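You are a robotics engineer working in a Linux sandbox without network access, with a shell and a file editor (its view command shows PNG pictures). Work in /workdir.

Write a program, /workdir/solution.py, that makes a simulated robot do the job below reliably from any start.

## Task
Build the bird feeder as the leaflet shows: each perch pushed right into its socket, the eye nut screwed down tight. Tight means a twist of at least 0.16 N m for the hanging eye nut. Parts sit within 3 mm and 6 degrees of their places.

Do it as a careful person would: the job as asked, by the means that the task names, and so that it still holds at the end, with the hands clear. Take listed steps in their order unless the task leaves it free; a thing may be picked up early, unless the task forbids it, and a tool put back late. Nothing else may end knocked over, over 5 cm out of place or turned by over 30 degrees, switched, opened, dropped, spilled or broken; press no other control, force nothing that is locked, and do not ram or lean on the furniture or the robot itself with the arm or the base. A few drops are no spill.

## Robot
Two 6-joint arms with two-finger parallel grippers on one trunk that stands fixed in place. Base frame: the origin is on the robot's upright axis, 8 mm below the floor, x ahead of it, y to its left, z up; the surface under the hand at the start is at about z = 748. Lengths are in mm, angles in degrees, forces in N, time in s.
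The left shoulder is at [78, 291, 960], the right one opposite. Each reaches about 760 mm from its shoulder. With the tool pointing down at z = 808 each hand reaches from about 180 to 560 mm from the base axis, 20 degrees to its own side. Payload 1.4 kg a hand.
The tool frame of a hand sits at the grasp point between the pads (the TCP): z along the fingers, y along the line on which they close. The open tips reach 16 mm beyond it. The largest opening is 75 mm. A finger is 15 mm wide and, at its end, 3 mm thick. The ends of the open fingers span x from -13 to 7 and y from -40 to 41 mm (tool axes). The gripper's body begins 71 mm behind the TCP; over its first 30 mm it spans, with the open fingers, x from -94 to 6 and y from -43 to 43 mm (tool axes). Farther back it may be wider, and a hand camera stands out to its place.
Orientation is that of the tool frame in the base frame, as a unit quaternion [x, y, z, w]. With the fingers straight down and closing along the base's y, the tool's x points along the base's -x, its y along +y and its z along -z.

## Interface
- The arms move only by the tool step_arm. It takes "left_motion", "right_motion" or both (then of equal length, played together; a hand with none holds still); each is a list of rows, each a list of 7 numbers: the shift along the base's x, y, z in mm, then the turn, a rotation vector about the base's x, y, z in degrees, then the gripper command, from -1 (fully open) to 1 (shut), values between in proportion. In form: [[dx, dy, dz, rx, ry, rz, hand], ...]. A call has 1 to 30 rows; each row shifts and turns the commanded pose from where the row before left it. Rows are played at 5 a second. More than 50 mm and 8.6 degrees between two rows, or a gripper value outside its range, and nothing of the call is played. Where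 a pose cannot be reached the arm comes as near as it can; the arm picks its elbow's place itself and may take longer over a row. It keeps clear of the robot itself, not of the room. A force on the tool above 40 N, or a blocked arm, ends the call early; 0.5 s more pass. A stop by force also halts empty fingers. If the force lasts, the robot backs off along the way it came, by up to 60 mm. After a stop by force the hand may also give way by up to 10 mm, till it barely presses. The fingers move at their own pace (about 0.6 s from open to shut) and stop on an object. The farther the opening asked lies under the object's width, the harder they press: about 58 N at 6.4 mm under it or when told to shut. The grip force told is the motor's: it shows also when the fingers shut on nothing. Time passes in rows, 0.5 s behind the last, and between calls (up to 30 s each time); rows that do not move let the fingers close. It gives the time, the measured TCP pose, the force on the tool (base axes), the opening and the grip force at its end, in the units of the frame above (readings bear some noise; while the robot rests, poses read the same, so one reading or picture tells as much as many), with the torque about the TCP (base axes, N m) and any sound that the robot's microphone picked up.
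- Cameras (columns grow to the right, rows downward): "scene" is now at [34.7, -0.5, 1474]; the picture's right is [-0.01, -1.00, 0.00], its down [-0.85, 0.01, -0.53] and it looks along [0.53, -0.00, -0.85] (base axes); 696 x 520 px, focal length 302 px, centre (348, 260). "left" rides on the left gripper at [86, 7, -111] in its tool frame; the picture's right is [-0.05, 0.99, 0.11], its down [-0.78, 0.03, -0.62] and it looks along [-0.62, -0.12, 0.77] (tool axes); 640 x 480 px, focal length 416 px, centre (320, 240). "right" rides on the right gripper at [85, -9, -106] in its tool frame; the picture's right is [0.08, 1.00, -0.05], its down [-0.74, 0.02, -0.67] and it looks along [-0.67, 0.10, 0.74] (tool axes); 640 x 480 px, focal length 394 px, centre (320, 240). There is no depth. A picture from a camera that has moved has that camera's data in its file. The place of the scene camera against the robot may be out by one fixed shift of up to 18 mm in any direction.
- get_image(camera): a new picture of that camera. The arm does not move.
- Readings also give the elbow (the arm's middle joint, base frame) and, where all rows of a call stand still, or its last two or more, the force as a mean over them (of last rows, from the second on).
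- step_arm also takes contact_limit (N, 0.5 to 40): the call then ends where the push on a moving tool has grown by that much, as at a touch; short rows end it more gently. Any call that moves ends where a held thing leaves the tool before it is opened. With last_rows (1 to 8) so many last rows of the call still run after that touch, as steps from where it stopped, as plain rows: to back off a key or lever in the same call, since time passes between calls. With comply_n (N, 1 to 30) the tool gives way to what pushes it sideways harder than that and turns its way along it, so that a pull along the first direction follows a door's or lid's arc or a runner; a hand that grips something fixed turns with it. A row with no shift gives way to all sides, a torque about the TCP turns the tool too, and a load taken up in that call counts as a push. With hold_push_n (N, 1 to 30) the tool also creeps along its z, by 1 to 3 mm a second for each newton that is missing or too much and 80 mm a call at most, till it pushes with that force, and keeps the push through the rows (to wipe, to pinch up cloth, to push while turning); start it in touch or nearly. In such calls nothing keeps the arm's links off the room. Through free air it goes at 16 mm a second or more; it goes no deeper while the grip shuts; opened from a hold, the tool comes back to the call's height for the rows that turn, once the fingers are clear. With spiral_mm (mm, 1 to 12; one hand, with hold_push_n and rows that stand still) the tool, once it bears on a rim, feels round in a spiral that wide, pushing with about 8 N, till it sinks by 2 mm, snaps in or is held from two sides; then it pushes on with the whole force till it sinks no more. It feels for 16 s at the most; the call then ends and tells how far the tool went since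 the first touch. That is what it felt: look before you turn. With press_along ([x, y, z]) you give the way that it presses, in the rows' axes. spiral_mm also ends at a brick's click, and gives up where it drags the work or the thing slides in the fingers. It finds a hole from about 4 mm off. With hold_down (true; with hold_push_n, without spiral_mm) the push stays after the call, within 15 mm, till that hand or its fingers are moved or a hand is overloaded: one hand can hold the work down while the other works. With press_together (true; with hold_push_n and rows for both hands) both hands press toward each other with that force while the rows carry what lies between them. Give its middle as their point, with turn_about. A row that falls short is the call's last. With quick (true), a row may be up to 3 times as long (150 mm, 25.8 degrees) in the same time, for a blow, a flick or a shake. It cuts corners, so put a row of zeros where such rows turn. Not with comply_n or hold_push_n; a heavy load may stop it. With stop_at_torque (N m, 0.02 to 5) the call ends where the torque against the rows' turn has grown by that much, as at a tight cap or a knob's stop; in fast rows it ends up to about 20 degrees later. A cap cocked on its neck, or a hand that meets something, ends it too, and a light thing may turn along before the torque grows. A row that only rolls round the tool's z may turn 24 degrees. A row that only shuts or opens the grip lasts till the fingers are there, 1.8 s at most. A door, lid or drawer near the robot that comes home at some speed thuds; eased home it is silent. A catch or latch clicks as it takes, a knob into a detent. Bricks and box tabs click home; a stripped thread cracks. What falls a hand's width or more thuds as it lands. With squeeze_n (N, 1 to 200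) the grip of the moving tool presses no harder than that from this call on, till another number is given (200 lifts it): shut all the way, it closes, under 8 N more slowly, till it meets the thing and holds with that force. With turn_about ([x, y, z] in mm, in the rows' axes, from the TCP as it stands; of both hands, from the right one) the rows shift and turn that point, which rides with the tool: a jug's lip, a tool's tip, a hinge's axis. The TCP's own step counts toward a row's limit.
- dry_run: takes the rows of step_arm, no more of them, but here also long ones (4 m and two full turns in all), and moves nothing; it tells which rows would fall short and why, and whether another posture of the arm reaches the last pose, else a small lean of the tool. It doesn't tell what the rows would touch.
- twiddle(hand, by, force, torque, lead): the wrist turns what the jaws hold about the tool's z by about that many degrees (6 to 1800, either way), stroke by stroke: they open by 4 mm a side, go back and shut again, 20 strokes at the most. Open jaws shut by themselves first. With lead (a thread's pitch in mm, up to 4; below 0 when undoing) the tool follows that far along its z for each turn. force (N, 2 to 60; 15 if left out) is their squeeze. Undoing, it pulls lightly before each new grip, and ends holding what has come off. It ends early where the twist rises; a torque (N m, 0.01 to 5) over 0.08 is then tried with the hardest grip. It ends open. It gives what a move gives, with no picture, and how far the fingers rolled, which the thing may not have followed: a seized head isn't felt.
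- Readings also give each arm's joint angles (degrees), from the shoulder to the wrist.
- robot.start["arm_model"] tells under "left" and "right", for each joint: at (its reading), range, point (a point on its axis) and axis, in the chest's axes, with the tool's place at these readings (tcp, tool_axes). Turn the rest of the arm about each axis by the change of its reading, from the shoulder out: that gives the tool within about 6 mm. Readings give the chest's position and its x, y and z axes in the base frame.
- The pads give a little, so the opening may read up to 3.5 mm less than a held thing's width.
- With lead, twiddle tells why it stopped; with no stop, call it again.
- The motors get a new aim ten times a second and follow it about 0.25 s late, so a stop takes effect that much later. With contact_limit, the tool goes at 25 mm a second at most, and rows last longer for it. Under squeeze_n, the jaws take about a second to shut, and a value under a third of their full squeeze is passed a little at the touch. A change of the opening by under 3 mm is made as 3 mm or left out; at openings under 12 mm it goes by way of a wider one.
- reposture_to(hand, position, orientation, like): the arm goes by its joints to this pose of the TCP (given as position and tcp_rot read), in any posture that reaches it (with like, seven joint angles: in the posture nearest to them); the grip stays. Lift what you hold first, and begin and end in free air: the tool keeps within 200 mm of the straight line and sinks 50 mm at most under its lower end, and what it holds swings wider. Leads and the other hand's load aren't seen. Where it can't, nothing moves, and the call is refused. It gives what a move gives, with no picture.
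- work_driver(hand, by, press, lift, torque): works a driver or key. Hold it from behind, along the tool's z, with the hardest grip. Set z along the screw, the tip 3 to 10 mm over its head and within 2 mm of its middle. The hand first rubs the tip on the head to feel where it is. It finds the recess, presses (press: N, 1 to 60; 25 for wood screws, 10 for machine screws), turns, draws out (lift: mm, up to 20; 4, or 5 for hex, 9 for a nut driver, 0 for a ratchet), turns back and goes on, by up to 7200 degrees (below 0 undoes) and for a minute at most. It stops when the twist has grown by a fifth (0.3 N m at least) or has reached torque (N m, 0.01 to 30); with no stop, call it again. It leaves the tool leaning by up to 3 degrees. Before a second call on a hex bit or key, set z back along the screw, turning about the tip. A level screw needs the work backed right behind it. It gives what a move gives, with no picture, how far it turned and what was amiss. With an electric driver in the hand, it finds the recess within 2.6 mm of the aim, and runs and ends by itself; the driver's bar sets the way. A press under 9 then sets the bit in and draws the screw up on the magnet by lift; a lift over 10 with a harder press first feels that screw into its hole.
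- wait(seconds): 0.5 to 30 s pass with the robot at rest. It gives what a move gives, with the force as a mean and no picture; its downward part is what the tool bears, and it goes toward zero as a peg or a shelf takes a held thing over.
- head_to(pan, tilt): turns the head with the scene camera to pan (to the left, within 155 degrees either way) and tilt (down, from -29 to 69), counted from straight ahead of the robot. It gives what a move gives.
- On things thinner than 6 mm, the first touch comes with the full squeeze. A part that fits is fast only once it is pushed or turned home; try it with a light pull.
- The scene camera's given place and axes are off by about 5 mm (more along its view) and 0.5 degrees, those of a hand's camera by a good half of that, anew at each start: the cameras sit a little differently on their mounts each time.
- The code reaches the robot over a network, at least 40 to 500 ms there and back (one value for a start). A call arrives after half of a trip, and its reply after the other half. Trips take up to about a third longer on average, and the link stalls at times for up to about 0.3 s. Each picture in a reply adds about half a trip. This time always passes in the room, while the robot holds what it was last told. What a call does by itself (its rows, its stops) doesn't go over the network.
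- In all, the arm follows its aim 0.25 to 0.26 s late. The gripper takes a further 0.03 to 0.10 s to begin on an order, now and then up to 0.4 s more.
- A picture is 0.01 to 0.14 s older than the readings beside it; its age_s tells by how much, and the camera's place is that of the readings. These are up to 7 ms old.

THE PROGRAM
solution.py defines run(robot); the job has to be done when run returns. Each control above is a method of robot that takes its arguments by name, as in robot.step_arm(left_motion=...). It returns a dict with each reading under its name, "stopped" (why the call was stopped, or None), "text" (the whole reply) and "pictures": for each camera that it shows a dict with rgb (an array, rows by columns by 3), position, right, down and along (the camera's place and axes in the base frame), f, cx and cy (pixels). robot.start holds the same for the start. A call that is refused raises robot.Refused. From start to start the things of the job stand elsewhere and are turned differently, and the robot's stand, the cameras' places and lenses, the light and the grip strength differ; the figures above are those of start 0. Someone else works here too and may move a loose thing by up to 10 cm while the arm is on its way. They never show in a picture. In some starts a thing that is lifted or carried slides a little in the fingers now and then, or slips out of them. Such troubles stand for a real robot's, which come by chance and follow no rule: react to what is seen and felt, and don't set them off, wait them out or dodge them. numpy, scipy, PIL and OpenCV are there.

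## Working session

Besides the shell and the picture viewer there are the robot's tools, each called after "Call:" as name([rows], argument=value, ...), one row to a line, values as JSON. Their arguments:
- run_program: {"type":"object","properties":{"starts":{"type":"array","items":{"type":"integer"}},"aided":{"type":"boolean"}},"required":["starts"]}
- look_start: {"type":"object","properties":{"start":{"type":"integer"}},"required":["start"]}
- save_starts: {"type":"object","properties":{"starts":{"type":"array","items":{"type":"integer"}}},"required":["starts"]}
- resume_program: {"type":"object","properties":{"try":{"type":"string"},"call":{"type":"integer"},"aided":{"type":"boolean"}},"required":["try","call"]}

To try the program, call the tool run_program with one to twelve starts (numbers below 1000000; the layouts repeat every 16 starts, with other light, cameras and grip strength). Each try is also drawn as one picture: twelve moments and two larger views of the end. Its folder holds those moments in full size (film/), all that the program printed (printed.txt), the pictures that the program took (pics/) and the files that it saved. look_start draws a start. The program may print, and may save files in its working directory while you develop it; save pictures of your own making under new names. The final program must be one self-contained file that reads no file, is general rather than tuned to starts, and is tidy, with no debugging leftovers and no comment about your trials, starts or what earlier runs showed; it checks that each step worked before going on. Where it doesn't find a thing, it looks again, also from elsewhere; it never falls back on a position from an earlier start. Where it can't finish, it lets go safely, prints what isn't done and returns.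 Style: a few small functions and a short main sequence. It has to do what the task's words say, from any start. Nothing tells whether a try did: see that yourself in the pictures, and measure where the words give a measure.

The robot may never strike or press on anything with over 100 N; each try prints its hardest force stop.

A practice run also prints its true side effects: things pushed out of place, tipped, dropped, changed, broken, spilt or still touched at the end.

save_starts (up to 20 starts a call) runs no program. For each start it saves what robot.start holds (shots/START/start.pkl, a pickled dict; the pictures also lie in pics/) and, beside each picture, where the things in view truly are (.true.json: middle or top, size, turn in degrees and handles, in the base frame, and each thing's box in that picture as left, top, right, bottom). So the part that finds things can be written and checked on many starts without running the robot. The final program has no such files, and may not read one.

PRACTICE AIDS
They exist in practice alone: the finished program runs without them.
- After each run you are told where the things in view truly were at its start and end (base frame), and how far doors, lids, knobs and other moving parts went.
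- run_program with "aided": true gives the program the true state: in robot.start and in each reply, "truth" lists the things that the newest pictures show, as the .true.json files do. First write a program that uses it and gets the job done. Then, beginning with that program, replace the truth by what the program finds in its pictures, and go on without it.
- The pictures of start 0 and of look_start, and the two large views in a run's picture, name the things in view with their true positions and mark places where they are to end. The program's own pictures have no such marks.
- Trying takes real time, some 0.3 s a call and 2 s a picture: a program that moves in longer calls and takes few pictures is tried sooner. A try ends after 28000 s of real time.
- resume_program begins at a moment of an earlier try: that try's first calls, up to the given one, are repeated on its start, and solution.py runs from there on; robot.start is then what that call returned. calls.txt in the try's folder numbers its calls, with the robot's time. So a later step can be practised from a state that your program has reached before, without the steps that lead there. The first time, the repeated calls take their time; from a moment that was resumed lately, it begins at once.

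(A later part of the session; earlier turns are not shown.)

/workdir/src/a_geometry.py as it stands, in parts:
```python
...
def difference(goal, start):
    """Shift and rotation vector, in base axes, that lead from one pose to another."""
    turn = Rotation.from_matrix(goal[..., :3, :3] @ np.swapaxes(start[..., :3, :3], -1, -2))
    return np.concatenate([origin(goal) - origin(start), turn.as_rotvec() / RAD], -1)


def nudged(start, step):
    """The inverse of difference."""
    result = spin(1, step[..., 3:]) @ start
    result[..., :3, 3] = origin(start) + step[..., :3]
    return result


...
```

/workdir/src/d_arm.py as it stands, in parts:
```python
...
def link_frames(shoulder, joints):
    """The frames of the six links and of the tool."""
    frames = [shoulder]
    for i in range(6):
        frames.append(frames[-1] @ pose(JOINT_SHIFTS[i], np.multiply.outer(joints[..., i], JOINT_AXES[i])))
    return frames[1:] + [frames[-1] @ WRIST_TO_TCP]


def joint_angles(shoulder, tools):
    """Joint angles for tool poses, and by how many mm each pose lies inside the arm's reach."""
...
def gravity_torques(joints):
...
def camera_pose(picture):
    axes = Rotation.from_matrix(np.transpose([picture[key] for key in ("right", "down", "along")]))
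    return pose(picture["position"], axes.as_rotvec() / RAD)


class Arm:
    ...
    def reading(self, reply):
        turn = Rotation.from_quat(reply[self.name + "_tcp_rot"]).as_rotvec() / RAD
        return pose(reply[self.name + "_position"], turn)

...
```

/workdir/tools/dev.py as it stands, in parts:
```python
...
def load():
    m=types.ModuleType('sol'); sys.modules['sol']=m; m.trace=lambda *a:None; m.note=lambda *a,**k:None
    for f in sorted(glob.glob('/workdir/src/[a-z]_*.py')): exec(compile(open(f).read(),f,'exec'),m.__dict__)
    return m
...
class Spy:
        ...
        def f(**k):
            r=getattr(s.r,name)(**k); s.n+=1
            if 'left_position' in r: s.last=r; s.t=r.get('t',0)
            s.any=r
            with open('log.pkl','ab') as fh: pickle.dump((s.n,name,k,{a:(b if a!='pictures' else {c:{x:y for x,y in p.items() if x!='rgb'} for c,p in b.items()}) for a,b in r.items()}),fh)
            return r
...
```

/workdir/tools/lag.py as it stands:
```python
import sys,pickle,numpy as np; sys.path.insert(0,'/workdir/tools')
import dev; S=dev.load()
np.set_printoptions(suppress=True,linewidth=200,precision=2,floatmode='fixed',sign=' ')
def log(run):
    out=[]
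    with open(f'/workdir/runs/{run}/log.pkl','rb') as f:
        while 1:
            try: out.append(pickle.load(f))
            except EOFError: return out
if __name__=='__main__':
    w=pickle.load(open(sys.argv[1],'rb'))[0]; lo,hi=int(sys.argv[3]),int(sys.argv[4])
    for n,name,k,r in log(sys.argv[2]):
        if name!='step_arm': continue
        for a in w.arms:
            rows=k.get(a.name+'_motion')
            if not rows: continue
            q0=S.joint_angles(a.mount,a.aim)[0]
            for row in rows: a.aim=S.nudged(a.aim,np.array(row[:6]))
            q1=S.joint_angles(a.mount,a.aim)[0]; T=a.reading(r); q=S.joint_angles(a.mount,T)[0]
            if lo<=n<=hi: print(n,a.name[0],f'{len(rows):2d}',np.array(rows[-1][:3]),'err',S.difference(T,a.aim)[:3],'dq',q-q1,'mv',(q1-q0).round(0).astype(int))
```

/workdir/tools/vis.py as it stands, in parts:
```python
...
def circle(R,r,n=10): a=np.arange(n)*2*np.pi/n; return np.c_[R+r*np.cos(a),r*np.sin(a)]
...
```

View /workdir/tmp/m.png

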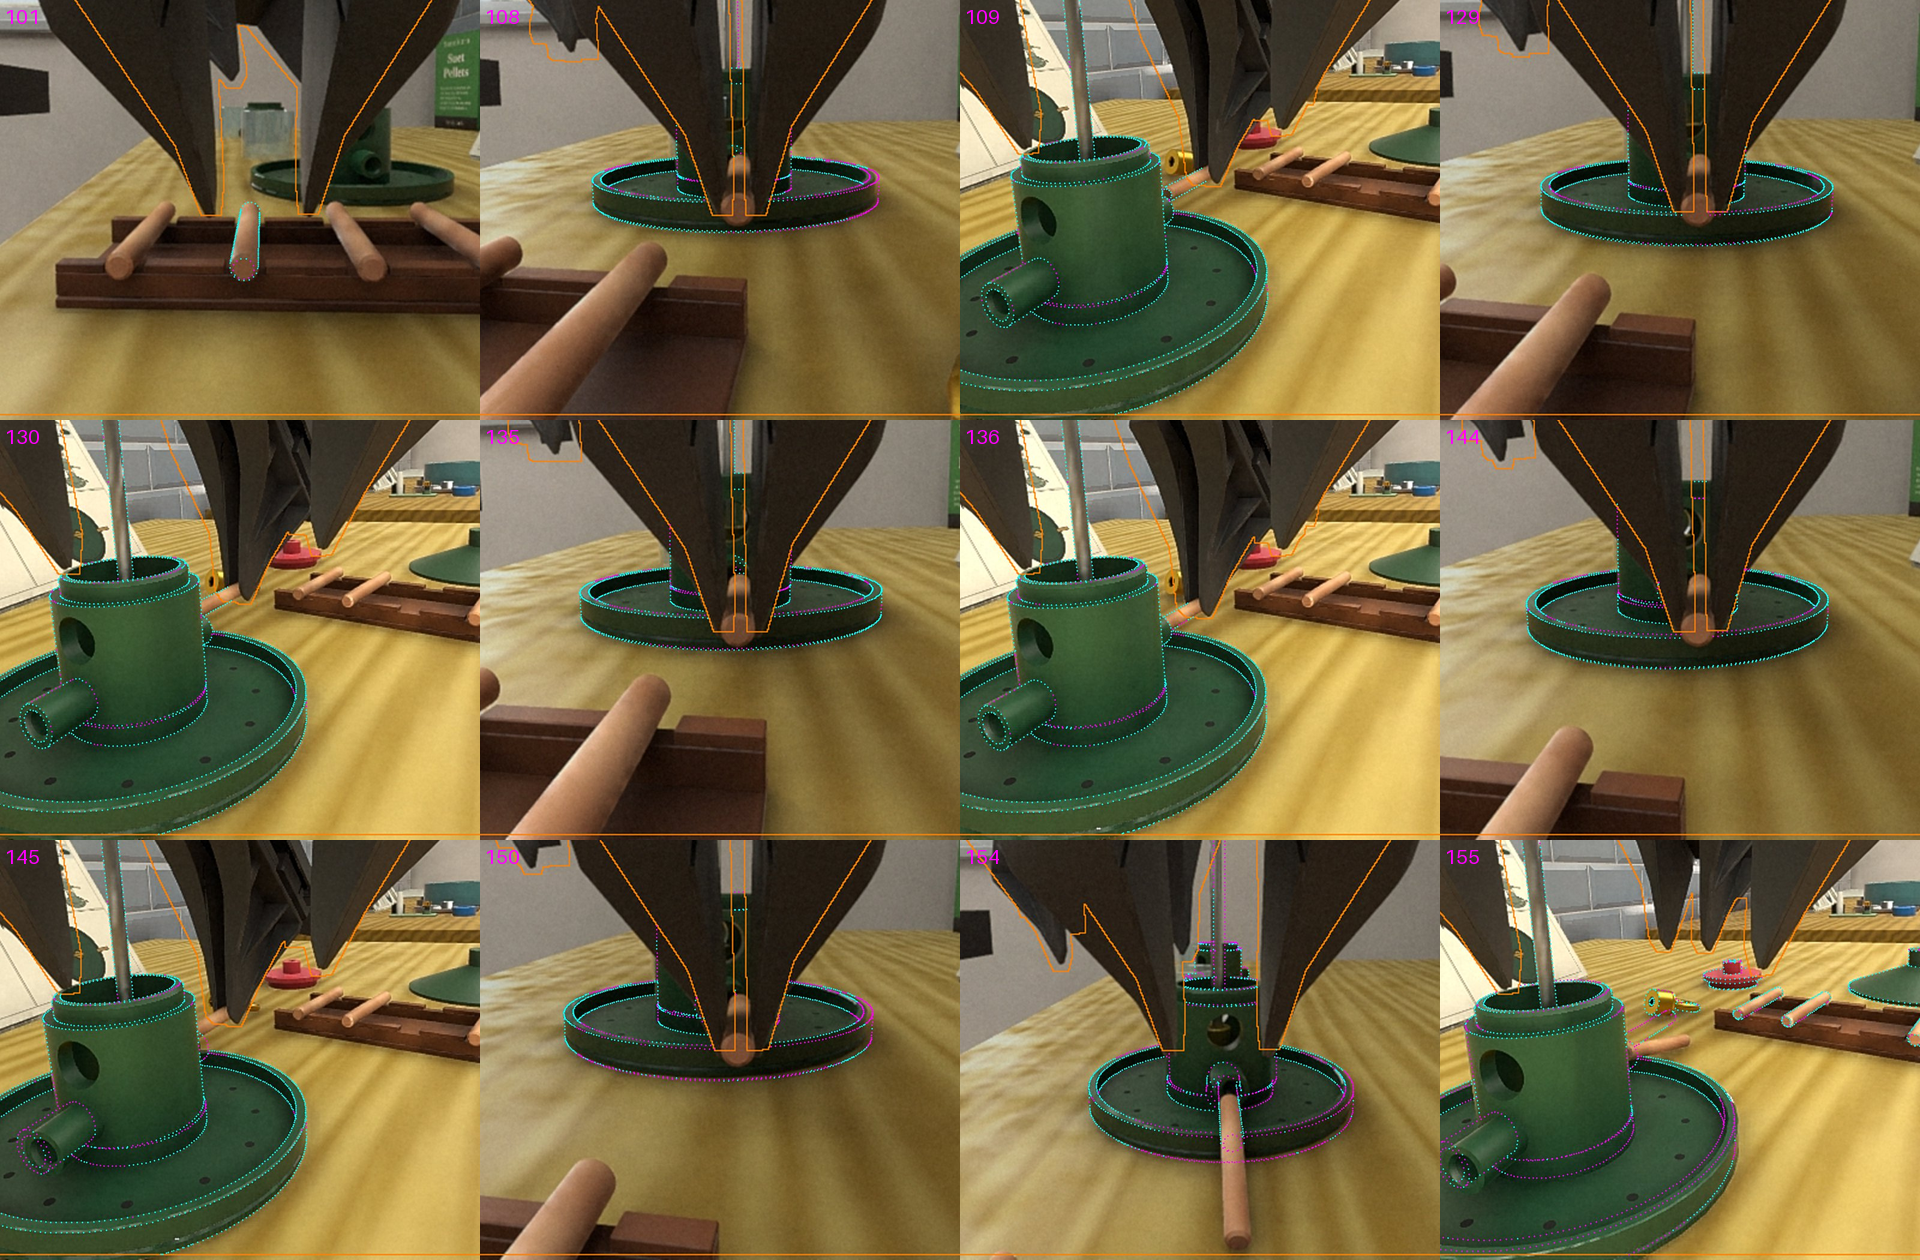

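```bash
cd /workdir; cat > tools/stiff.py <<'EOF'
from lag import *
D=[]
for ck,run in (('012_start3/ck_done.pkl','013_start3'),('013_start3/ck_ring1.pkl','014_start3')):
    w=pickle.load(open('/workdir/runs/'+ck,'rb'))[0]
    for n,name,k,r in log(run):
        if name!='step_arm': continue
        for a in w.arms:
            rows=k.get(a.name+'_motion')
            for row in rows or []: a.aim=S.nudged(a.aim,np.array(row[:6]))
            if not rows: continue
            q1=S.joint_angles(a.mount,a.aim)[0]; T=a.reading(r); q=S.joint_angles(a.mount,T)[0]
            fr=S.link_frames(a.mount,q); F=np.array(r[a.name+'_contact_force']); M=np.array(r[a.name+'_torque'])
            tau=[(np.cross((T[:3,3]-f[:3,3])/1000,F)+M)@(f[:3,:3]@ax) for f,ax in zip(fr,S.JOINT_AXES)]
            D.append(np.r_[q-q1,tau,S.gravity_torques(q),a.name=='left',n])
D=np.array(D)
import cv2
im=np.full((700,1500,3),255,np.uint8)
for j in range(6):
    A=np.c_[D[:,j],D[:,12+j],np.ones(len(D))]; x=np.linalg.lstsq(A,D[:,6+j],rcond=None)[0]
    print(j,x,'kp',x[0]*57.3,'res',np.std(A@x-D[:,6+j]),'std',D[:,6+j].std())
    ox,oy=250+500*(j%3),175+350*(j//3); cv2.line(im,(ox-240,oy),(ox+240,oy),(0,0,0)); cv2.line(im,(ox,oy-170),(ox,oy+170),(0,0,0))
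    for d in D: cv2.circle(im,(int(ox+d[j]*90),int(oy-d[6+j]*(45 if j<3 else 150))),2,(255,0,0) if d[18] else (0,0,255),-1)
cv2.imwrite('/workdir/tmp/m.png',im)
print(r.keys()); print(r['text'])
EOF
cd tools; python stiff.py
```

```text
0 [ 0.74  0.00  0.15] kp 42.29046431478865 res 0.5263557363479725 std 0.5793716113644752
1 [ 0.39  0.15 -1.70] kp 22.235883896434398 res 0.8300893473219226 std 0.9128162639721031
2 [ 0.16 -0.60  3.02] kp 9.05365902464856 res 1.1625243664184954 std 1.2317179136630174
3 [ 0.01 -0.85  0.73] kp 0.576462966248879 res 0.828337975875031 std 0.9017043989495328
4 [ 0.17 -0.12  0.02] kp 9.48925258463644 res 0.1726667827076016 std 0.1878635386181226
5 [ 0.01  0.00  0.03] kp 0.7099484898254895 res 0.11654718745375706 std 0.11660442631101853
dict_keys(['stopped', 'text', 'taken', 'pictures'])
taken
```

View /workdir/tmp/m.png

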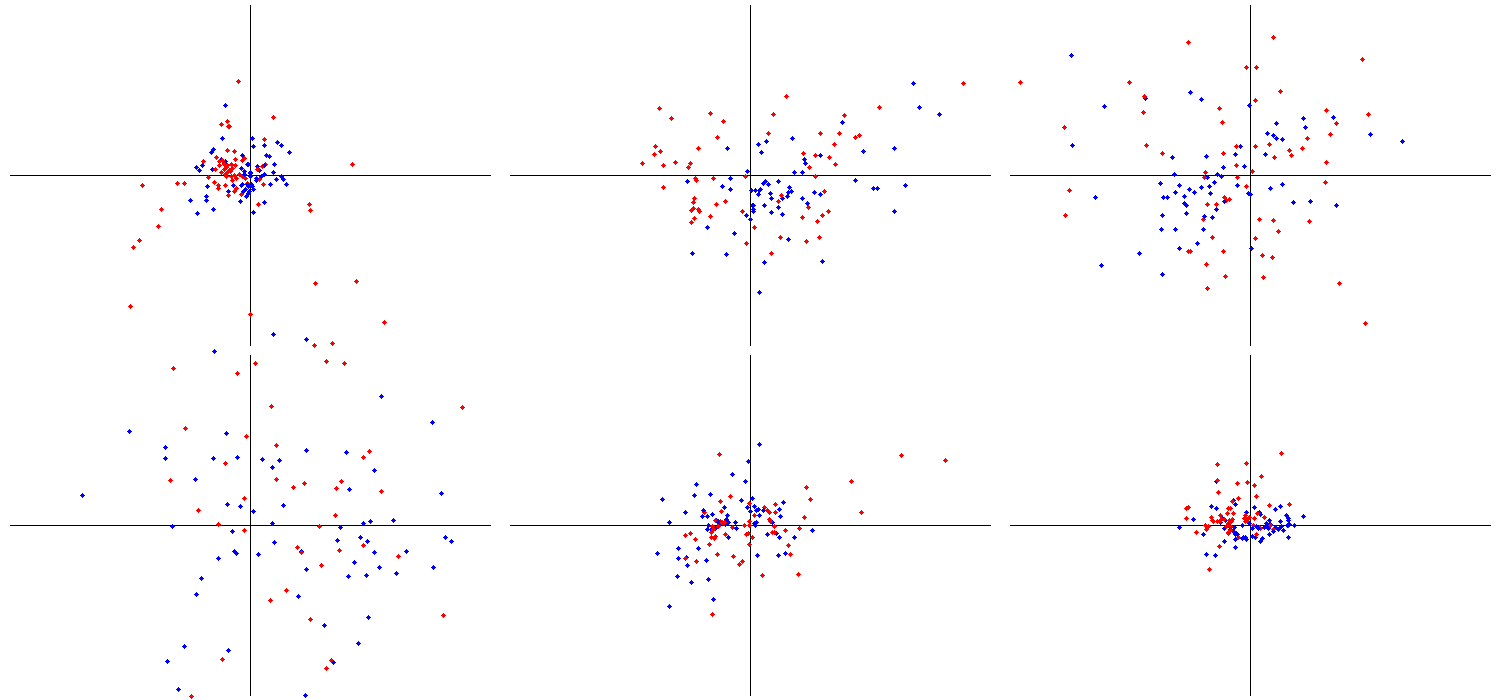

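```bash
cd /workdir/tools; cat > t2.py <<'EOF'
from lag import *
w=pickle.load(open('/workdir/runs/013_start3/ck_ring1.pkl','rb'))[0]
for n,name,k,r in log('014_start3'):
    if name=='step_arm':
        if n>104 and n<135: print(n,r['t'],r['right_position'],r['right_contact_force'],r['right_torque'],r['right_joint angles'])
        last=r
        if n==128: print(r['text']); print(np.array(k['right_motion']))
    elif k['camera']=='right' and 104<n<135:
        a=w.arms[1]; p=r['pictures']['right']; print('    pic',S.difference(S.camera_pose(p)@S.inv(a.camera_mount),a.reading(last)),p.get('age_s'))
EOF
python t2.py
```

```text
    pic [-0.07  0.07 -0.30 -0.06 -0.08 -0.18] 0.025
106 136.7 [542.8, -89.3, 796.6] [-10.1, -1.9, 0.9] [-0.06, 0.01, -0.02] [13.8, 66.4, 0.0, 48.5, 59.4, 44.2, -74.1]
107 139.5 [541.6, -70.4, 780.3] [-6.5, -0.8, 1.4] [-0.01, 0.0, 0.01] [15.7, 68.4, 0.0, 48.5, 55.6, 44.1, -71.7]
    pic [ 0.10 -0.12  0.15  0.04 -0.06 -0.06] 0.044
110 142.8 [540.1, -67.8, 778.1] [-4.3, -1.8, 0.4] [-0.08, -0.02, 0.03] [15.7, 71.1, 0.0, 43.9, 60.0, 42.7, -75.5]
    pic [ 0.06  0.10  0.27  0.00 -0.04 -0.07] 0.047
113 146.1 [538.7, -76.4, 773.4] [6.8, -3.1, 0.7] [0.17, 0.09, 0.08] [15.0, 71.0, 0.0, 45.1, 59.6, 43.1, -73.9]
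    pic [ 0.24 -0.13 -0.09 -0.02 -0.07 -0.09] 0.04
116 149.5 [537.1, -78.6, 766.9] [-1.4, -3.2, 0.0] [0.12, 0.04, 0.08] [15.2, 69.8, 0.0, 48.4, 56.8, 44.6, -73.0]
    pic [ 0.15 -0.22  0.21  0.05 -0.16 -0.20] 0.019
119 152.8 [540.7, -68.0, 777.3] [-2.0, -1.0, 0.4] [-0.02, -0.03, 0.03] [15.8, 69.8, 0.0, 46.6, 57.4, 43.3, -74.3]
    pic [ 0.14 -0.14  0.16  0.10 -0.17 -0.13] 0.049
122 156.0 [537.6, -65.4, 774.4] [-1.1, -0.2, -1.2] [0.04, 0.04, 0.04] [16.6, 67.8, 0.0, 50.9, 53.2, 44.9, -70.4]
    pic [ 0.15 -0.12 -0.04  0.10 -0.10 -0.10] 0.032
125 159.5 [539.1, -68.3, 776.2] [-1.1, -0.6, -0.5] [0.04, 0.01, 0.08] [16.4, 67.3, 0.0, 51.2, 53.1, 45.4, -70.3]
    pic [-0.01 -0.18 -0.24 -0.04 -0.13 -0.10] 0.048
128 161.3 [543.7, -63.1, 783.8] [-4.6, -1.6, -0.1] [0.04, 0.02, 0.0] [16.8, 67.5, 0.0, 49.2, 53.9, 45.7, -70.1]
t: 161.3
left_position: [468.4, 79.7, 839.9]
left_tcp_rot: [0.377, 0.837, -0.182, 0.353]
left_contact_force: [-2.5, 1.1, 0.6]
left_torque: [0.04, -0.02, 0.08]
left_grip_width: 75.0
left_gripper_force: 0.1
left_joint angles: [22.6, 26.0, 0.0, 116.4, -5.3, 69.4, -17.6]
left_elbow: [185.0, 247.9, 1196.9]
right_position: [543.7, -63.1, 783.8]
right_tcp_rot: [0.658, -0.648, -0.302, -0.237]
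right_contact_force: [-4.6, -1.6, -0.1]
right_torque: [0.04, 0.02, 0.0]
right_grip_width: 7.0
right_gripper_force: 59.2
right_joint angles: [16.8, 67.5, 0.0, 49.2, 53.9, 45.7, -70.1]
right_elbow: [312.1, -224.0, 1061.0]
right joints allow a turn about the tool's z of: [30.0, -40.0]
chest position: [-0.2, 0.2, 959.9]
chest axes: [[1.0, 0.0, 0.0], [0.0, 1.0, 0.0], [0.0, 0.0, 1.0]]
head pan, tilt: [2.9, 48.3]
[[-0.02  0.70  0.00 -0.06  0.00  0.06  1.00]
 [-0.04  1.41  0.00 -0.12  0.01  0.11  1.00]
 [-0.04  1.41  0.00 -0.12  0.01  0.11  1.00]
 [-0.02  0.70  0.00 -0.06  0.00  0.06  1.00]]
    pic [ 0.09 -0.01  0.05  0.05 -0.11 -0.18] 0.021
131 163.3 [541.7, -57.0, 783.8] [-7.3, -1.5, -0.1] [0.03, -0.01, 0.02] [17.5, 67.5, 0.0, 49.2, 53.5, 45.8, -69.4]
    pic [-0.00 -0.16 -0.05  0.06 -0.18 -0.27] 0.027
134 165.2 [539.4, -56.7, 775.6] [-5.4, -2.2, -0.7] [0.11, -0.07, 0.03] [17.9, 67.4, 0.0, 51.0, 51.3, 46.7, -67.2]
```

```bash
cd /workdir && ls -la . src tools runs && wc -l src/*.py tools/*.py && cat solution.py
```

```text
.:
total 48
drwxr-xr-x  9 agent agent 4096 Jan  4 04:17 .
drwxr-xr-x 22 root  root  4096 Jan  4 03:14 ..
-rw-r--r--  1 agent agent 1610 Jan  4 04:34 exp.py
drwxr-xr-x  2 agent agent 4096 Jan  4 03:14 pics
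drwxr-xr-x 16 agent agent 4096 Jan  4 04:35 runs
drwxr-xr-x 25 agent agent 4096 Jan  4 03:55 shots
-rw-r--r--  1 agent agent  392 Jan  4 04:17 solution.py
drwxr-xr-x  2 agent agent 4096 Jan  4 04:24 src
drwxr-xr-x  3 agent agent 4096 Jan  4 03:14 start0
drwxr-xr-x  2 agent agent 4096 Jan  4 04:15 tmp
drwxr-xr-x  2 agent agent 4096 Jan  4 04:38 tools

runs:
total 64
drwxr-xr-x 16 agent agent 4096 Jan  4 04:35 .
drwxr-xr-x  9 agent agent 4096 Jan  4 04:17 ..
drwxr-xr-x  3 agent agent 4096 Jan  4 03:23 002_start1
drwxr-xr-x  4 agent agent 4096 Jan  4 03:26 003_start3
drwxr-xr-x  4 agent agent 4096 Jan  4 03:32 004_start3
drwxr-xr-x  4 agent agent 4096 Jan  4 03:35 005_start3
drwxr-xr-x  4 agent agent 4096 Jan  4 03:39 006_start3
drwxr-xr-x  4 agent agent 4096 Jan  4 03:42 007_start10
drwxr-xr-x  4 agent agent 4096 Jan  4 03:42 007_start3
drwxr-xr-x  4 agent agent 4096 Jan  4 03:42 007_start4
drwxr-xr-x  4 agent agent 4096 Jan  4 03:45 008_start3
drwxr-xr-x  4 agent agent 4096 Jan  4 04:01 010_start3
drwxr-xr-x  4 agent agent 4096 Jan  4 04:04 011_start3
drwxr-xr-x  4 agent agent 4096 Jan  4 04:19 012_start3
drwxr-xr-x  4 agent agent 4096 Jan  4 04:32 013_start3
drwxr-xr-x  4 agent agent 4096 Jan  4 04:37 014_start3

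src:
total 68
drwxr-xr-x 2 agent agent 4096 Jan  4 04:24 .
drwxr-xr-x 9 agent agent 4096 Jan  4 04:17 ..
-rw-r--r-- 1 agent agent 3050 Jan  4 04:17 a_geometry.py
-rw-r--r-- 1 agent agent 7959 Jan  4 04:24 b_shapes.py
-rw-r--r-- 1 agent agent 2713 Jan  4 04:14 c_belief.py
-rw-r--r-- 1 agent agent 5514 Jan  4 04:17 d_arm.py
-rw-r--r-- 1 agent agent 9456 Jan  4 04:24 e_vision.py
-rw-r--r-- 1 agent agent 1940 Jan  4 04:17 f_world.py
-rw-r--r-- 1 agent agent 7401 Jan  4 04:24 g_motion.py
-rw-r--r-- 1 agent agent 3029 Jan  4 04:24 h_handling.py
-rw-r--r-- 1 agent agent 4258 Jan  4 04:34 i_stack.py

tools:
total 88
drwxr-xr-x 2 agent agent 4096 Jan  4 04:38 .
drwxr-xr-x 9 agent agent 4096 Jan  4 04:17 ..
-rw-r--r-- 1 agent agent 3747 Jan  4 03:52 ba.py
-rw-r--r-- 1 agent agent 3297 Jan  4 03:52 ba2.py
-rw-r--r-- 1 agent agent 2691 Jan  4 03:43 boxpnp.py
-rw-r--r-- 1 agent agent  518 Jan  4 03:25 common.py
-rw-r--r-- 1 agent agent 4028 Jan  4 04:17 dev.py
-rw-r--r-- 1 agent agent 1949 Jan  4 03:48 em.py
-rw-r--r-- 1 agent agent  928 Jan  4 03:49 em2.py
-rw-r--r-- 1 agent agent  744 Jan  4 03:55 em3.py
-rw-r--r-- 1 agent agent  723 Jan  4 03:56 em4.py
-rw-r--r-- 1 agent agent 2218 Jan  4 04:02 kin.py
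-rw-r--r-- 1 agent agent 1027 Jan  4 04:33 lag.py
-rw-r--r-- 1 agent agent 1623 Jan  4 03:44 lib0.py
-rw-r--r-- 1 agent agent 1169 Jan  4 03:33 mont.py
-rw-r--r-- 1 agent agent  999 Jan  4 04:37 ov.py
-rw-r--r-- 1 agent agent 1385 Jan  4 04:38 stiff.py
-rw-r--r-- 1 agent agent 1312 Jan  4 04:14 t1.py
-rw-r--r-- 1 agent agent  560 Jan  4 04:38 t2.py
-rw-r--r-- 1 agent agent  570 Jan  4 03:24 tab.py
-rw-r--r-- 1 agent agent 6962 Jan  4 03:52 vis.py
   98 src/a_geometry.py
  128 src/b_shapes.py
   74 src/c_belief.py
  112 src/d_arm.py
  166 src/e_vision.py
   52 src/f_world.py
  158 src/g_motion.py
   84 src/h_handling.py
   75 src/i_stack.py
   57 tools/ba.py
   49 tools/ba2.py
   47 tools/boxpnp.py
   10 tools/common.py
   70 tools/dev.py
   30 tools/em.py
   17 tools/em2.py
   16 tools/em3.py
   14 tools/em4.py
   35 tools/kin.py
   20 tools/lag.py
   34 tools/lib0.py
   19 tools/mont.py
   13 tools/ov.py
   24 tools/stiff.py
   23 tools/t1.py
    9 tools/t2.py
   11 tools/tab.py
   99 tools/vis.py
 1544 total
import sys; sys.dont_write_bytecode=True; sys.path.insert(0,'/workdir/tools')
def run(robot):
    import dev; S=dev.load(); ns=S.__dict__; ns['dev']=dev
    exec(compile(open('/workdir/exp.py').read(),'/workdir/exp.py','exec'),ns)
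    try: ns['experiment'](dev.rig(S,robot))
    except Exception:
        import traceback; S.note(traceback.format_exc()); print(traceback.format_exc()[-600:])
```

```bash
cd /workdir && cat src/a_geometry.py src/b_shapes.py src/c_belief.py
```

```text
"""Builds the bird feeder: cone, ring, perches, tube, ring, perches, tube, lid, roof, eye nut.

One Kalman filter holds the errors of both arms and the cameras together with the poses of all
parts. It is fed by fitting the parts' outlines to the pictures. All planning is done in the
true frame and turned into the arms' own readings at the last moment. Units: mm, degrees, N.
"""
import cv2
import numpy as np
from scipy.spatial import ConvexHull
from scipy.spatial.transform import Rotation

X, Y, Z = np.eye(3)
RAD = np.pi / 180
inv, norm = np.linalg.inv, np.linalg.norm


class Trouble(Exception):
    """A step that did not work and cannot be made good where it was noticed."""


# ---------------------------------------------------------------- geometry

def pose(shift=(0, 0, 0), turn=(0, 0, 0)):
    """Rigid transforms from shifts and rotation vectors."""
    shift, turn = np.broadcast_arrays(np.asarray(shift, float), np.asarray(turn, float))
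    result = np.zeros(shift.shape[:-1] + (4, 4))
    matrices = Rotation.from_rotvec(turn.reshape(-1, 3) * RAD).as_matrix()
    result[..., :3, :3] = matrices.reshape(turn.shape + (3,))
    result[..., :3, 3] = shift
    result[..., 3, 3] = 1
    return result


def spin(axis, angle):
    return pose(turn=np.multiply.outer(angle, axis))


def slide(axis, length):
    return pose(np.multiply.outer(length, axis))


def apply(transform, points):
    return points @ np.swapaxes(transform[..., :3, :3], -1, -2) + (
        transform[..., None, :3, 3] if np.ndim(points) > 1 else transform[..., :3, 3])


def origin(transform):
    return transform[..., :3, 3]


def difference(goal, start):
    """Shift and rotation vector, in base axes, that lead from one pose to another."""
    turn = Rotation.from_matrix(goal[..., :3, :3] @ np.swapaxes(start[..., :3, :3], -1, -2))
    return np.concatenate([origin(goal) - origin(start), turn.as_rotvec() / RAD], -1)


def nudged(start, step):
    """The inverse of difference."""
    result = spin(1, step[..., 3:]) @ start
    result[..., :3, 3] = origin(start) + step[..., :3]
    return result


def adjoint(frame):
    """Maps a small motion in a frame's own axes to a twist about the base origin."""
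    axes = frame[:3, :3]
    return np.block([[axes, np.cross(origin(frame), axes.T).T * RAD], [0 * axes, axes * RAD]])


def azimuth(vector):
    return np.arctan2(vector[..., 1], vector[..., 0]) / RAD


def wrap(angle, period=360):
    return (angle + period / 2) % period - period / 2


def unit(vectors):
    return vectors / (norm(vectors, axis=-1, keepdims=True) + 1e-12)


def grid(*ranges):
    return [values.ravel() for values in np.meshgrid(*ranges, indexing="ij")]


def box(xs, ys, zs):
    return np.array(grid(xs, ys, zs), float).T


def thinned(points, step):
    return points[np.unique(np.rint(points / step), axis=0, return_index=True)[1]]


def aimed(heading, pitch):
    """Tool orientation with level jaws, leaning forward from straight down by pitch."""
    return spin(Z, heading) @ spin(Y, 180 - np.asarray(pitch, float))


# ---------------------------------------------------------------- shapes

class Solid:
    """A body of revolution, given by its (radius, height) outline."""

    def __init__(self, outline, frame=np.eye(4)):
        self.outline, self.frame = np.array(outline, float), frame
        self.low, (self.radius, self.high) = self.outline[:, 1].min() - 1, self.outline.max(0) + 1
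        section = np.zeros((int(4 * (self.high - self.low)) + 2, int(4 * self.radius) + 2), np.uint8)
        cv2.fillPoly(section, [np.rint(4 * (self.outline - (0, self.low))).astype(np.int32)], 1)
        self.section = cv2.erode(section, np.ones((3, 3), np.uint8))

    def revolve(self, planar, angles):
        """(radius, height) vectors turned to the given angles, in the part's axes."""
        radius, height, angles = np.broadcast_arrays(*np.transpose(planar), angles)
        return np.c_[radius * np.cos(angles), radius * np.sin(angles), height] @ self.frame[:3, :3].T

    def cloud(self, step=9):
        """Points all over the surface."""
        points = []
        for a, b in zip(self.outline, np.roll(self.outline, -1, 0)):
            for corner in np.linspace(a, b, int(norm(b - a) / step) + 1, endpoint=False):
                count = int(2 * np.pi * corner[0] / step) + 3
                points.append(self.revolve(corner, np.arange(count) * 2 * np.pi / count))
        return np.vstack(points) + origin(self.frame)

    def hides(self, points, eye):
        """Which of the points this solid hides from the eye."""
        points, eye = apply(inv(self.frame), points), apply(inv(self.frame), eye)
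        rays = unit(eye - points) + 1e-9
        a, b = (rays[:, :2] ** 2).sum(1), (points[:, :2] * rays[:, :2]).sum(1)
        root = np.sqrt(np.maximum(b * b - a * ((points[:, :2] ** 2).sum(1) - self.radius ** 2), 0))
        caps = np.sort((np.array([self.low, self.high]) - points[:, 2:]) / rays[:, 2:])
        near = np.maximum(np.maximum((-b - root) / a, caps[:, 0]), 0.3)
        far = np.minimum(np.minimum((-b + root) / a, caps[:, 1]), norm(eye - points, axis=1))
        hit = far > near
        depths = near[hit, None] + (far - near)[hit, None] * np.linspace(0, 1, 60) ** 1.5
        samples = points[hit, None] + depths[..., None] * rays[hit, None]
        rows = np.rint(4 * (samples[..., 2] - self.low)).astype(int)
        hit[hit] = self.section[rows, np.rint(4 * norm(samples[..., :2], axis=2)).astype(int)].any(1)
        return hit

    def edges(self, eye, step):
        """Rows of point, tangent, outward normal and 1 (silhouette) or 0 (crease) seen from the eye."""
        eye = apply(inv(self.frame), eye)
        reach, bearing = np.hypot(*eye[:2]) + 1e-9, np.arctan2(eye[1], eye[0])
        sides = np.roll(self.outline, -1, 0) - self.outline
        normals = unit(sides[:, ::-1] * (1, -1))
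        rows = []
        for i, (radius, height) in enumerate(self.outline):
            angles = np.linspace(0, 2 * np.pi, max(12, int(2 * np.pi * radius / step)), endpoint=False)
            before, after = (n[0] * (reach * np.cos(angles - bearing) - radius) + n[1] * (eye[2] - height) > 0
                             for n in (normals[i - 1], normals[i]))
            silhouette = (before != after) & (sides[i - 1] @ normals[i] > 0)
            keep = (silhouette | before & after & (normals[i - 1] @ normals[i] < 0.8)) & (radius > 0)
            rows.append(np.c_[self.revolve((radius, height), angles), self.revolve((1, 0), angles + np.pi / 2),
                              self.revolve(normals[i - 1] + normals[i], angles), silhouette][keep])
            graze = (radius - normals[i, 1] * (eye[2] - height) / max(normals[i, 0], 1e-6)) / reach
            count = int(norm(sides[i]) / step + 0.7)
            if normals[i, 0] > 0.05 and abs(graze) < 1 and count:
                along = self.outline[i] + np.outer((np.arange(count) + 0.5) / count, sides[i])
                for angle in bearing + np.arccos(graze) * np.array([1, -1]):
                    angles = np.full(count, angle)
                    rows.append(np.c_[self.revolve(along, angles), self.revolve(unit(sides[i]), angles),
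                                      self.revolve(normals[i], angles), np.ones(count)])
        rows = np.vstack(rows)
        rows[:, :3] += origin(self.frame)
        return rows


# The kit at nominal size; the true size is estimated as one common scale.
ROD_TOP, SOCKET_HEIGHT, SOCKET_MOUTH, SOCKET_FLOOR, PERCH_HALF, EYE_HEIGHT = 247, 15.7, 48, 30, 35, 28.5
SOCKET = [(0, 28.6), (7.7, 28.6), (7.7, SOCKET_MOUTH), (5.5, SOCKET_MOUTH), (4.2, 46.1),
          (4.2, SOCKET_FLOOR), (0, SOCKET_FLOOR)]
EYE = [(13 + 3.1 * np.cos(a), 3.1 * np.sin(a)) for a in np.arange(0, 360, 36) * RAD]
SHAPES = {
    "base": [Solid([(0, 0), (68.8, 0), (69.7, 0.8), (69.7, 11.4), (65.9, 11.4), (65.9, 3.9), (28.7, 3.9),
                    (28.7, 10.9), (25.3, 10.9), (25.3, 3.9), (0, 3.9)]),
             Solid([(0, 3.9), (3, 3.9), (3, 229), (2.7, 229.5), (2.7, ROD_TOP), (0, ROD_TOP)])],
    "cone": [Solid([(3.6, 0), (20.5, 0), (20.5, 3), (7.4, 20), (7.4, 34.8), (3.6, 34.8)])],
    "ring": [Solid([(21.8, 0), (23.9, 0), (25, 1), (25, 6.6), (28.8, 6.6), (28.8, 50.8), (25, 50.8), (25, 56.4),
                    (23.9, 57.9), (21.8, 57.9)]),
             Solid(SOCKET, pose(SOCKET_HEIGHT * Z, 90 * Y)), Solid(SOCKET, pose(SOCKET_HEIGHT * Z, -90 * Y))],
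    "tube": [Solid([(25.6, 0), (28.9, 0), (28.9, 49.5), (25.6, 49.5)])],
    "lid": [Solid([(3.4, 0), (23.3, 0), (24.1, 0.6), (24.1, 7.2), (28.8, 7.2), (28.8, 11.4), (8.8, 11.9),
                   (8.8, 23.7), (3.4, 23.7)])],
    "roof": [Solid([(3.5, 19.9), (57, 0), (59.9, 0), (59.9, 2.6), (11.3, 21.8), (11.3, 35.4), (3.5, 35.4)])],
    "perch": [Solid([(0, -PERCH_HALF), (3, -PERCH_HALF), (4, -33.3), (4, 33.3), (3, PERCH_HALF), (0, PERCH_HALF)],
                    spin(Y, 90))],
    "nut": [Solid([(2.8, 0), (9.8, 0), (9.8, 16.3), (0, 16.3), (0, 12), (2.8, 12)]),
            Solid(EYE, pose(EYE_HEIGHT * Z, 90 * X))],
}
CLOUDS = {kind: thinned(np.vstack([solid.cloud() for solid in solids]), 5) for kind, solids in SHAPES.items()}


class Hull:
    """A convex piece of the robot, or of what it carries."""

    def __init__(self, *points):
        hull = ConvexHull(np.vstack(points))
        self.corners = hull.points[hull.vertices]
        self.planes = np.unique(hull.equations.round(3), axis=0).astype(np.float32)
        faces = hull.points[hull.simplices]
        self.cloud = thinned(np.linspace(faces, np.roll(faces, 1, 1), 16).reshape(-1, 3), 20)

    def distance(self, frames, points):
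        """A lower bound on the distance to the points, for the piece in each of the frames."""
        reach = apply(frames, self.corners)
        near = points[((points > reach.min((0, 1)) - 60) & (points < reach.max((0, 1)) + 60)).all(1)]
        planes = self.planes @ inv(frames).astype(np.float32)
        gaps = planes @ np.c_[near, np.ones(len(near))].T.astype(np.float32)
        return gaps.max(1).min(1, initial=60)


LOADS = {kind: Hull(box(*np.transpose([cloud.min(0), cloud.max(0)])) * 1.03) for kind, cloud in CLOUDS.items()}
KNUCKLE = [(6, 0, -15), (6, 5, -15), (-24, 0, -15), (-24, 11, -15), (-8, 11, -15)]
FINGER = [Hull(box((-6, 5), (0, 3), [16]), KNUCKLE),
          Hull(KNUCKLE, box([6], (0, 10), [-66]), box((-60, -28), (0, 37), [-52]), box((-94, -28), (0, 37), [-66]))]
PALM = [Hull(box((-94, 6), (-43, 43), (-71, -101))), Hull(box((-78, -10), (-34, 34), (-101, -200)))]
LENS = Hull(box((-14, 14), (-14, 14), (-27, 2)))
BOOM = Hull(box([-15], (-12, 12), (-115, -140)), box([95], (-20, 20), (-120, -135)))
UPPER_ARM = Hull(box((-40, 40), (-45, 45), (80, 300)))
FOREARM = Hull(box((-95, 35), (-45, 45), (-35, 60)), box((-95, -25), (-45, 45), [280]))
WRIST = Hull(box((-65, 45), (-40, 40), (-30, 110)))
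PLATFORM = np.vstack([box([165], np.arange(-470, 471, 20), np.arange(755, 896, 20)),
                      box([85, 105, 125, 145], np.arange(-470, 471, 20), [895])])


# ---------------------------------------------------------------- the estimate

class Belief:
    """Mean and covariance of everything that is uncertain."""

    def __init__(self, size=256):
        self.mean, self.cov, self.used = np.zeros(size), np.zeros((size, size)), 0

    def add(self, spread):
        index = np.arange(self.used, self.used + len(spread))
        self.used += len(spread)
        self.fade(index, spread, 0)
        return index

    def fade(self, index, spread, keep):
        """Lets entries drift toward zero with the given spread; keep = 0 forgets them wholly."""
        self.mean[index] *= keep
        self.cov[index] *= keep
        self.cov[:, index] *= keep
        self.cov[index, index] += (1 - keep ** 2) * np.square(spread)

    def gain(self, jacobian, information):
        spread = jacobian @ self.cov @ jacobian.T
        return self.cov @ jacobian.T @ inv(np.eye(len(spread)) + information @ spread)

    def tighten(self, jacobian, information):
        self.cov -= self.gain(jacobian, information) @ information @ jacobian @ self.cov
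        self.cov = (self.cov + self.cov.T) / 2


class Frame:
    """An uncertain pose that rides on its parent frame."""

    def __init__(self, belief, parent, place, spread):
        self.belief, self.index = belief, belief.add(spread)
        self.put(parent, place, spread)

    def put(self, parent, place, spread):
        """Forgets what was known: the frame is now at about this place in the base frame."""
        self.parent, self.nominal = parent, inv(parent.pose()) @ place if parent else place
        self.belief.fade(self.index, spread, 0)

    def loosen(self, spread):
        self.belief.cov[self.index, self.index] += np.square(spread)

    def local(self):
        return self.nominal @ pose(*self.belief.mean[self.index].reshape(2, 3))

    def pose(self):
        return self.parent.pose() @ self.local() if self.parent else self.local()

    def jacobian(self):
        """The frame's twist for each entry of the belief."""
        result = self.parent.jacobian() if self.parent else np.zeros((6, len(self.belief.mean)))
        result[:, self.index] = adjoint(self.pose())
        return result


class Part(Frame):
    def __init__(self, world, kind, place, spread):
        super().__init__(world.belief, world.table, place, spread)
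        self.kind, self.world = kind, world

    def shape(self):
        """The transform from the nominal shape to the base frame."""
        return self.pose() @ np.diag([self.world.scale] * 3 + [1])

    def point(self, *local):
        return apply(self.shape(), np.array(local, float))

    def cloud(self):
        return apply(self.shape(), CLOUDS[self.kind])
```

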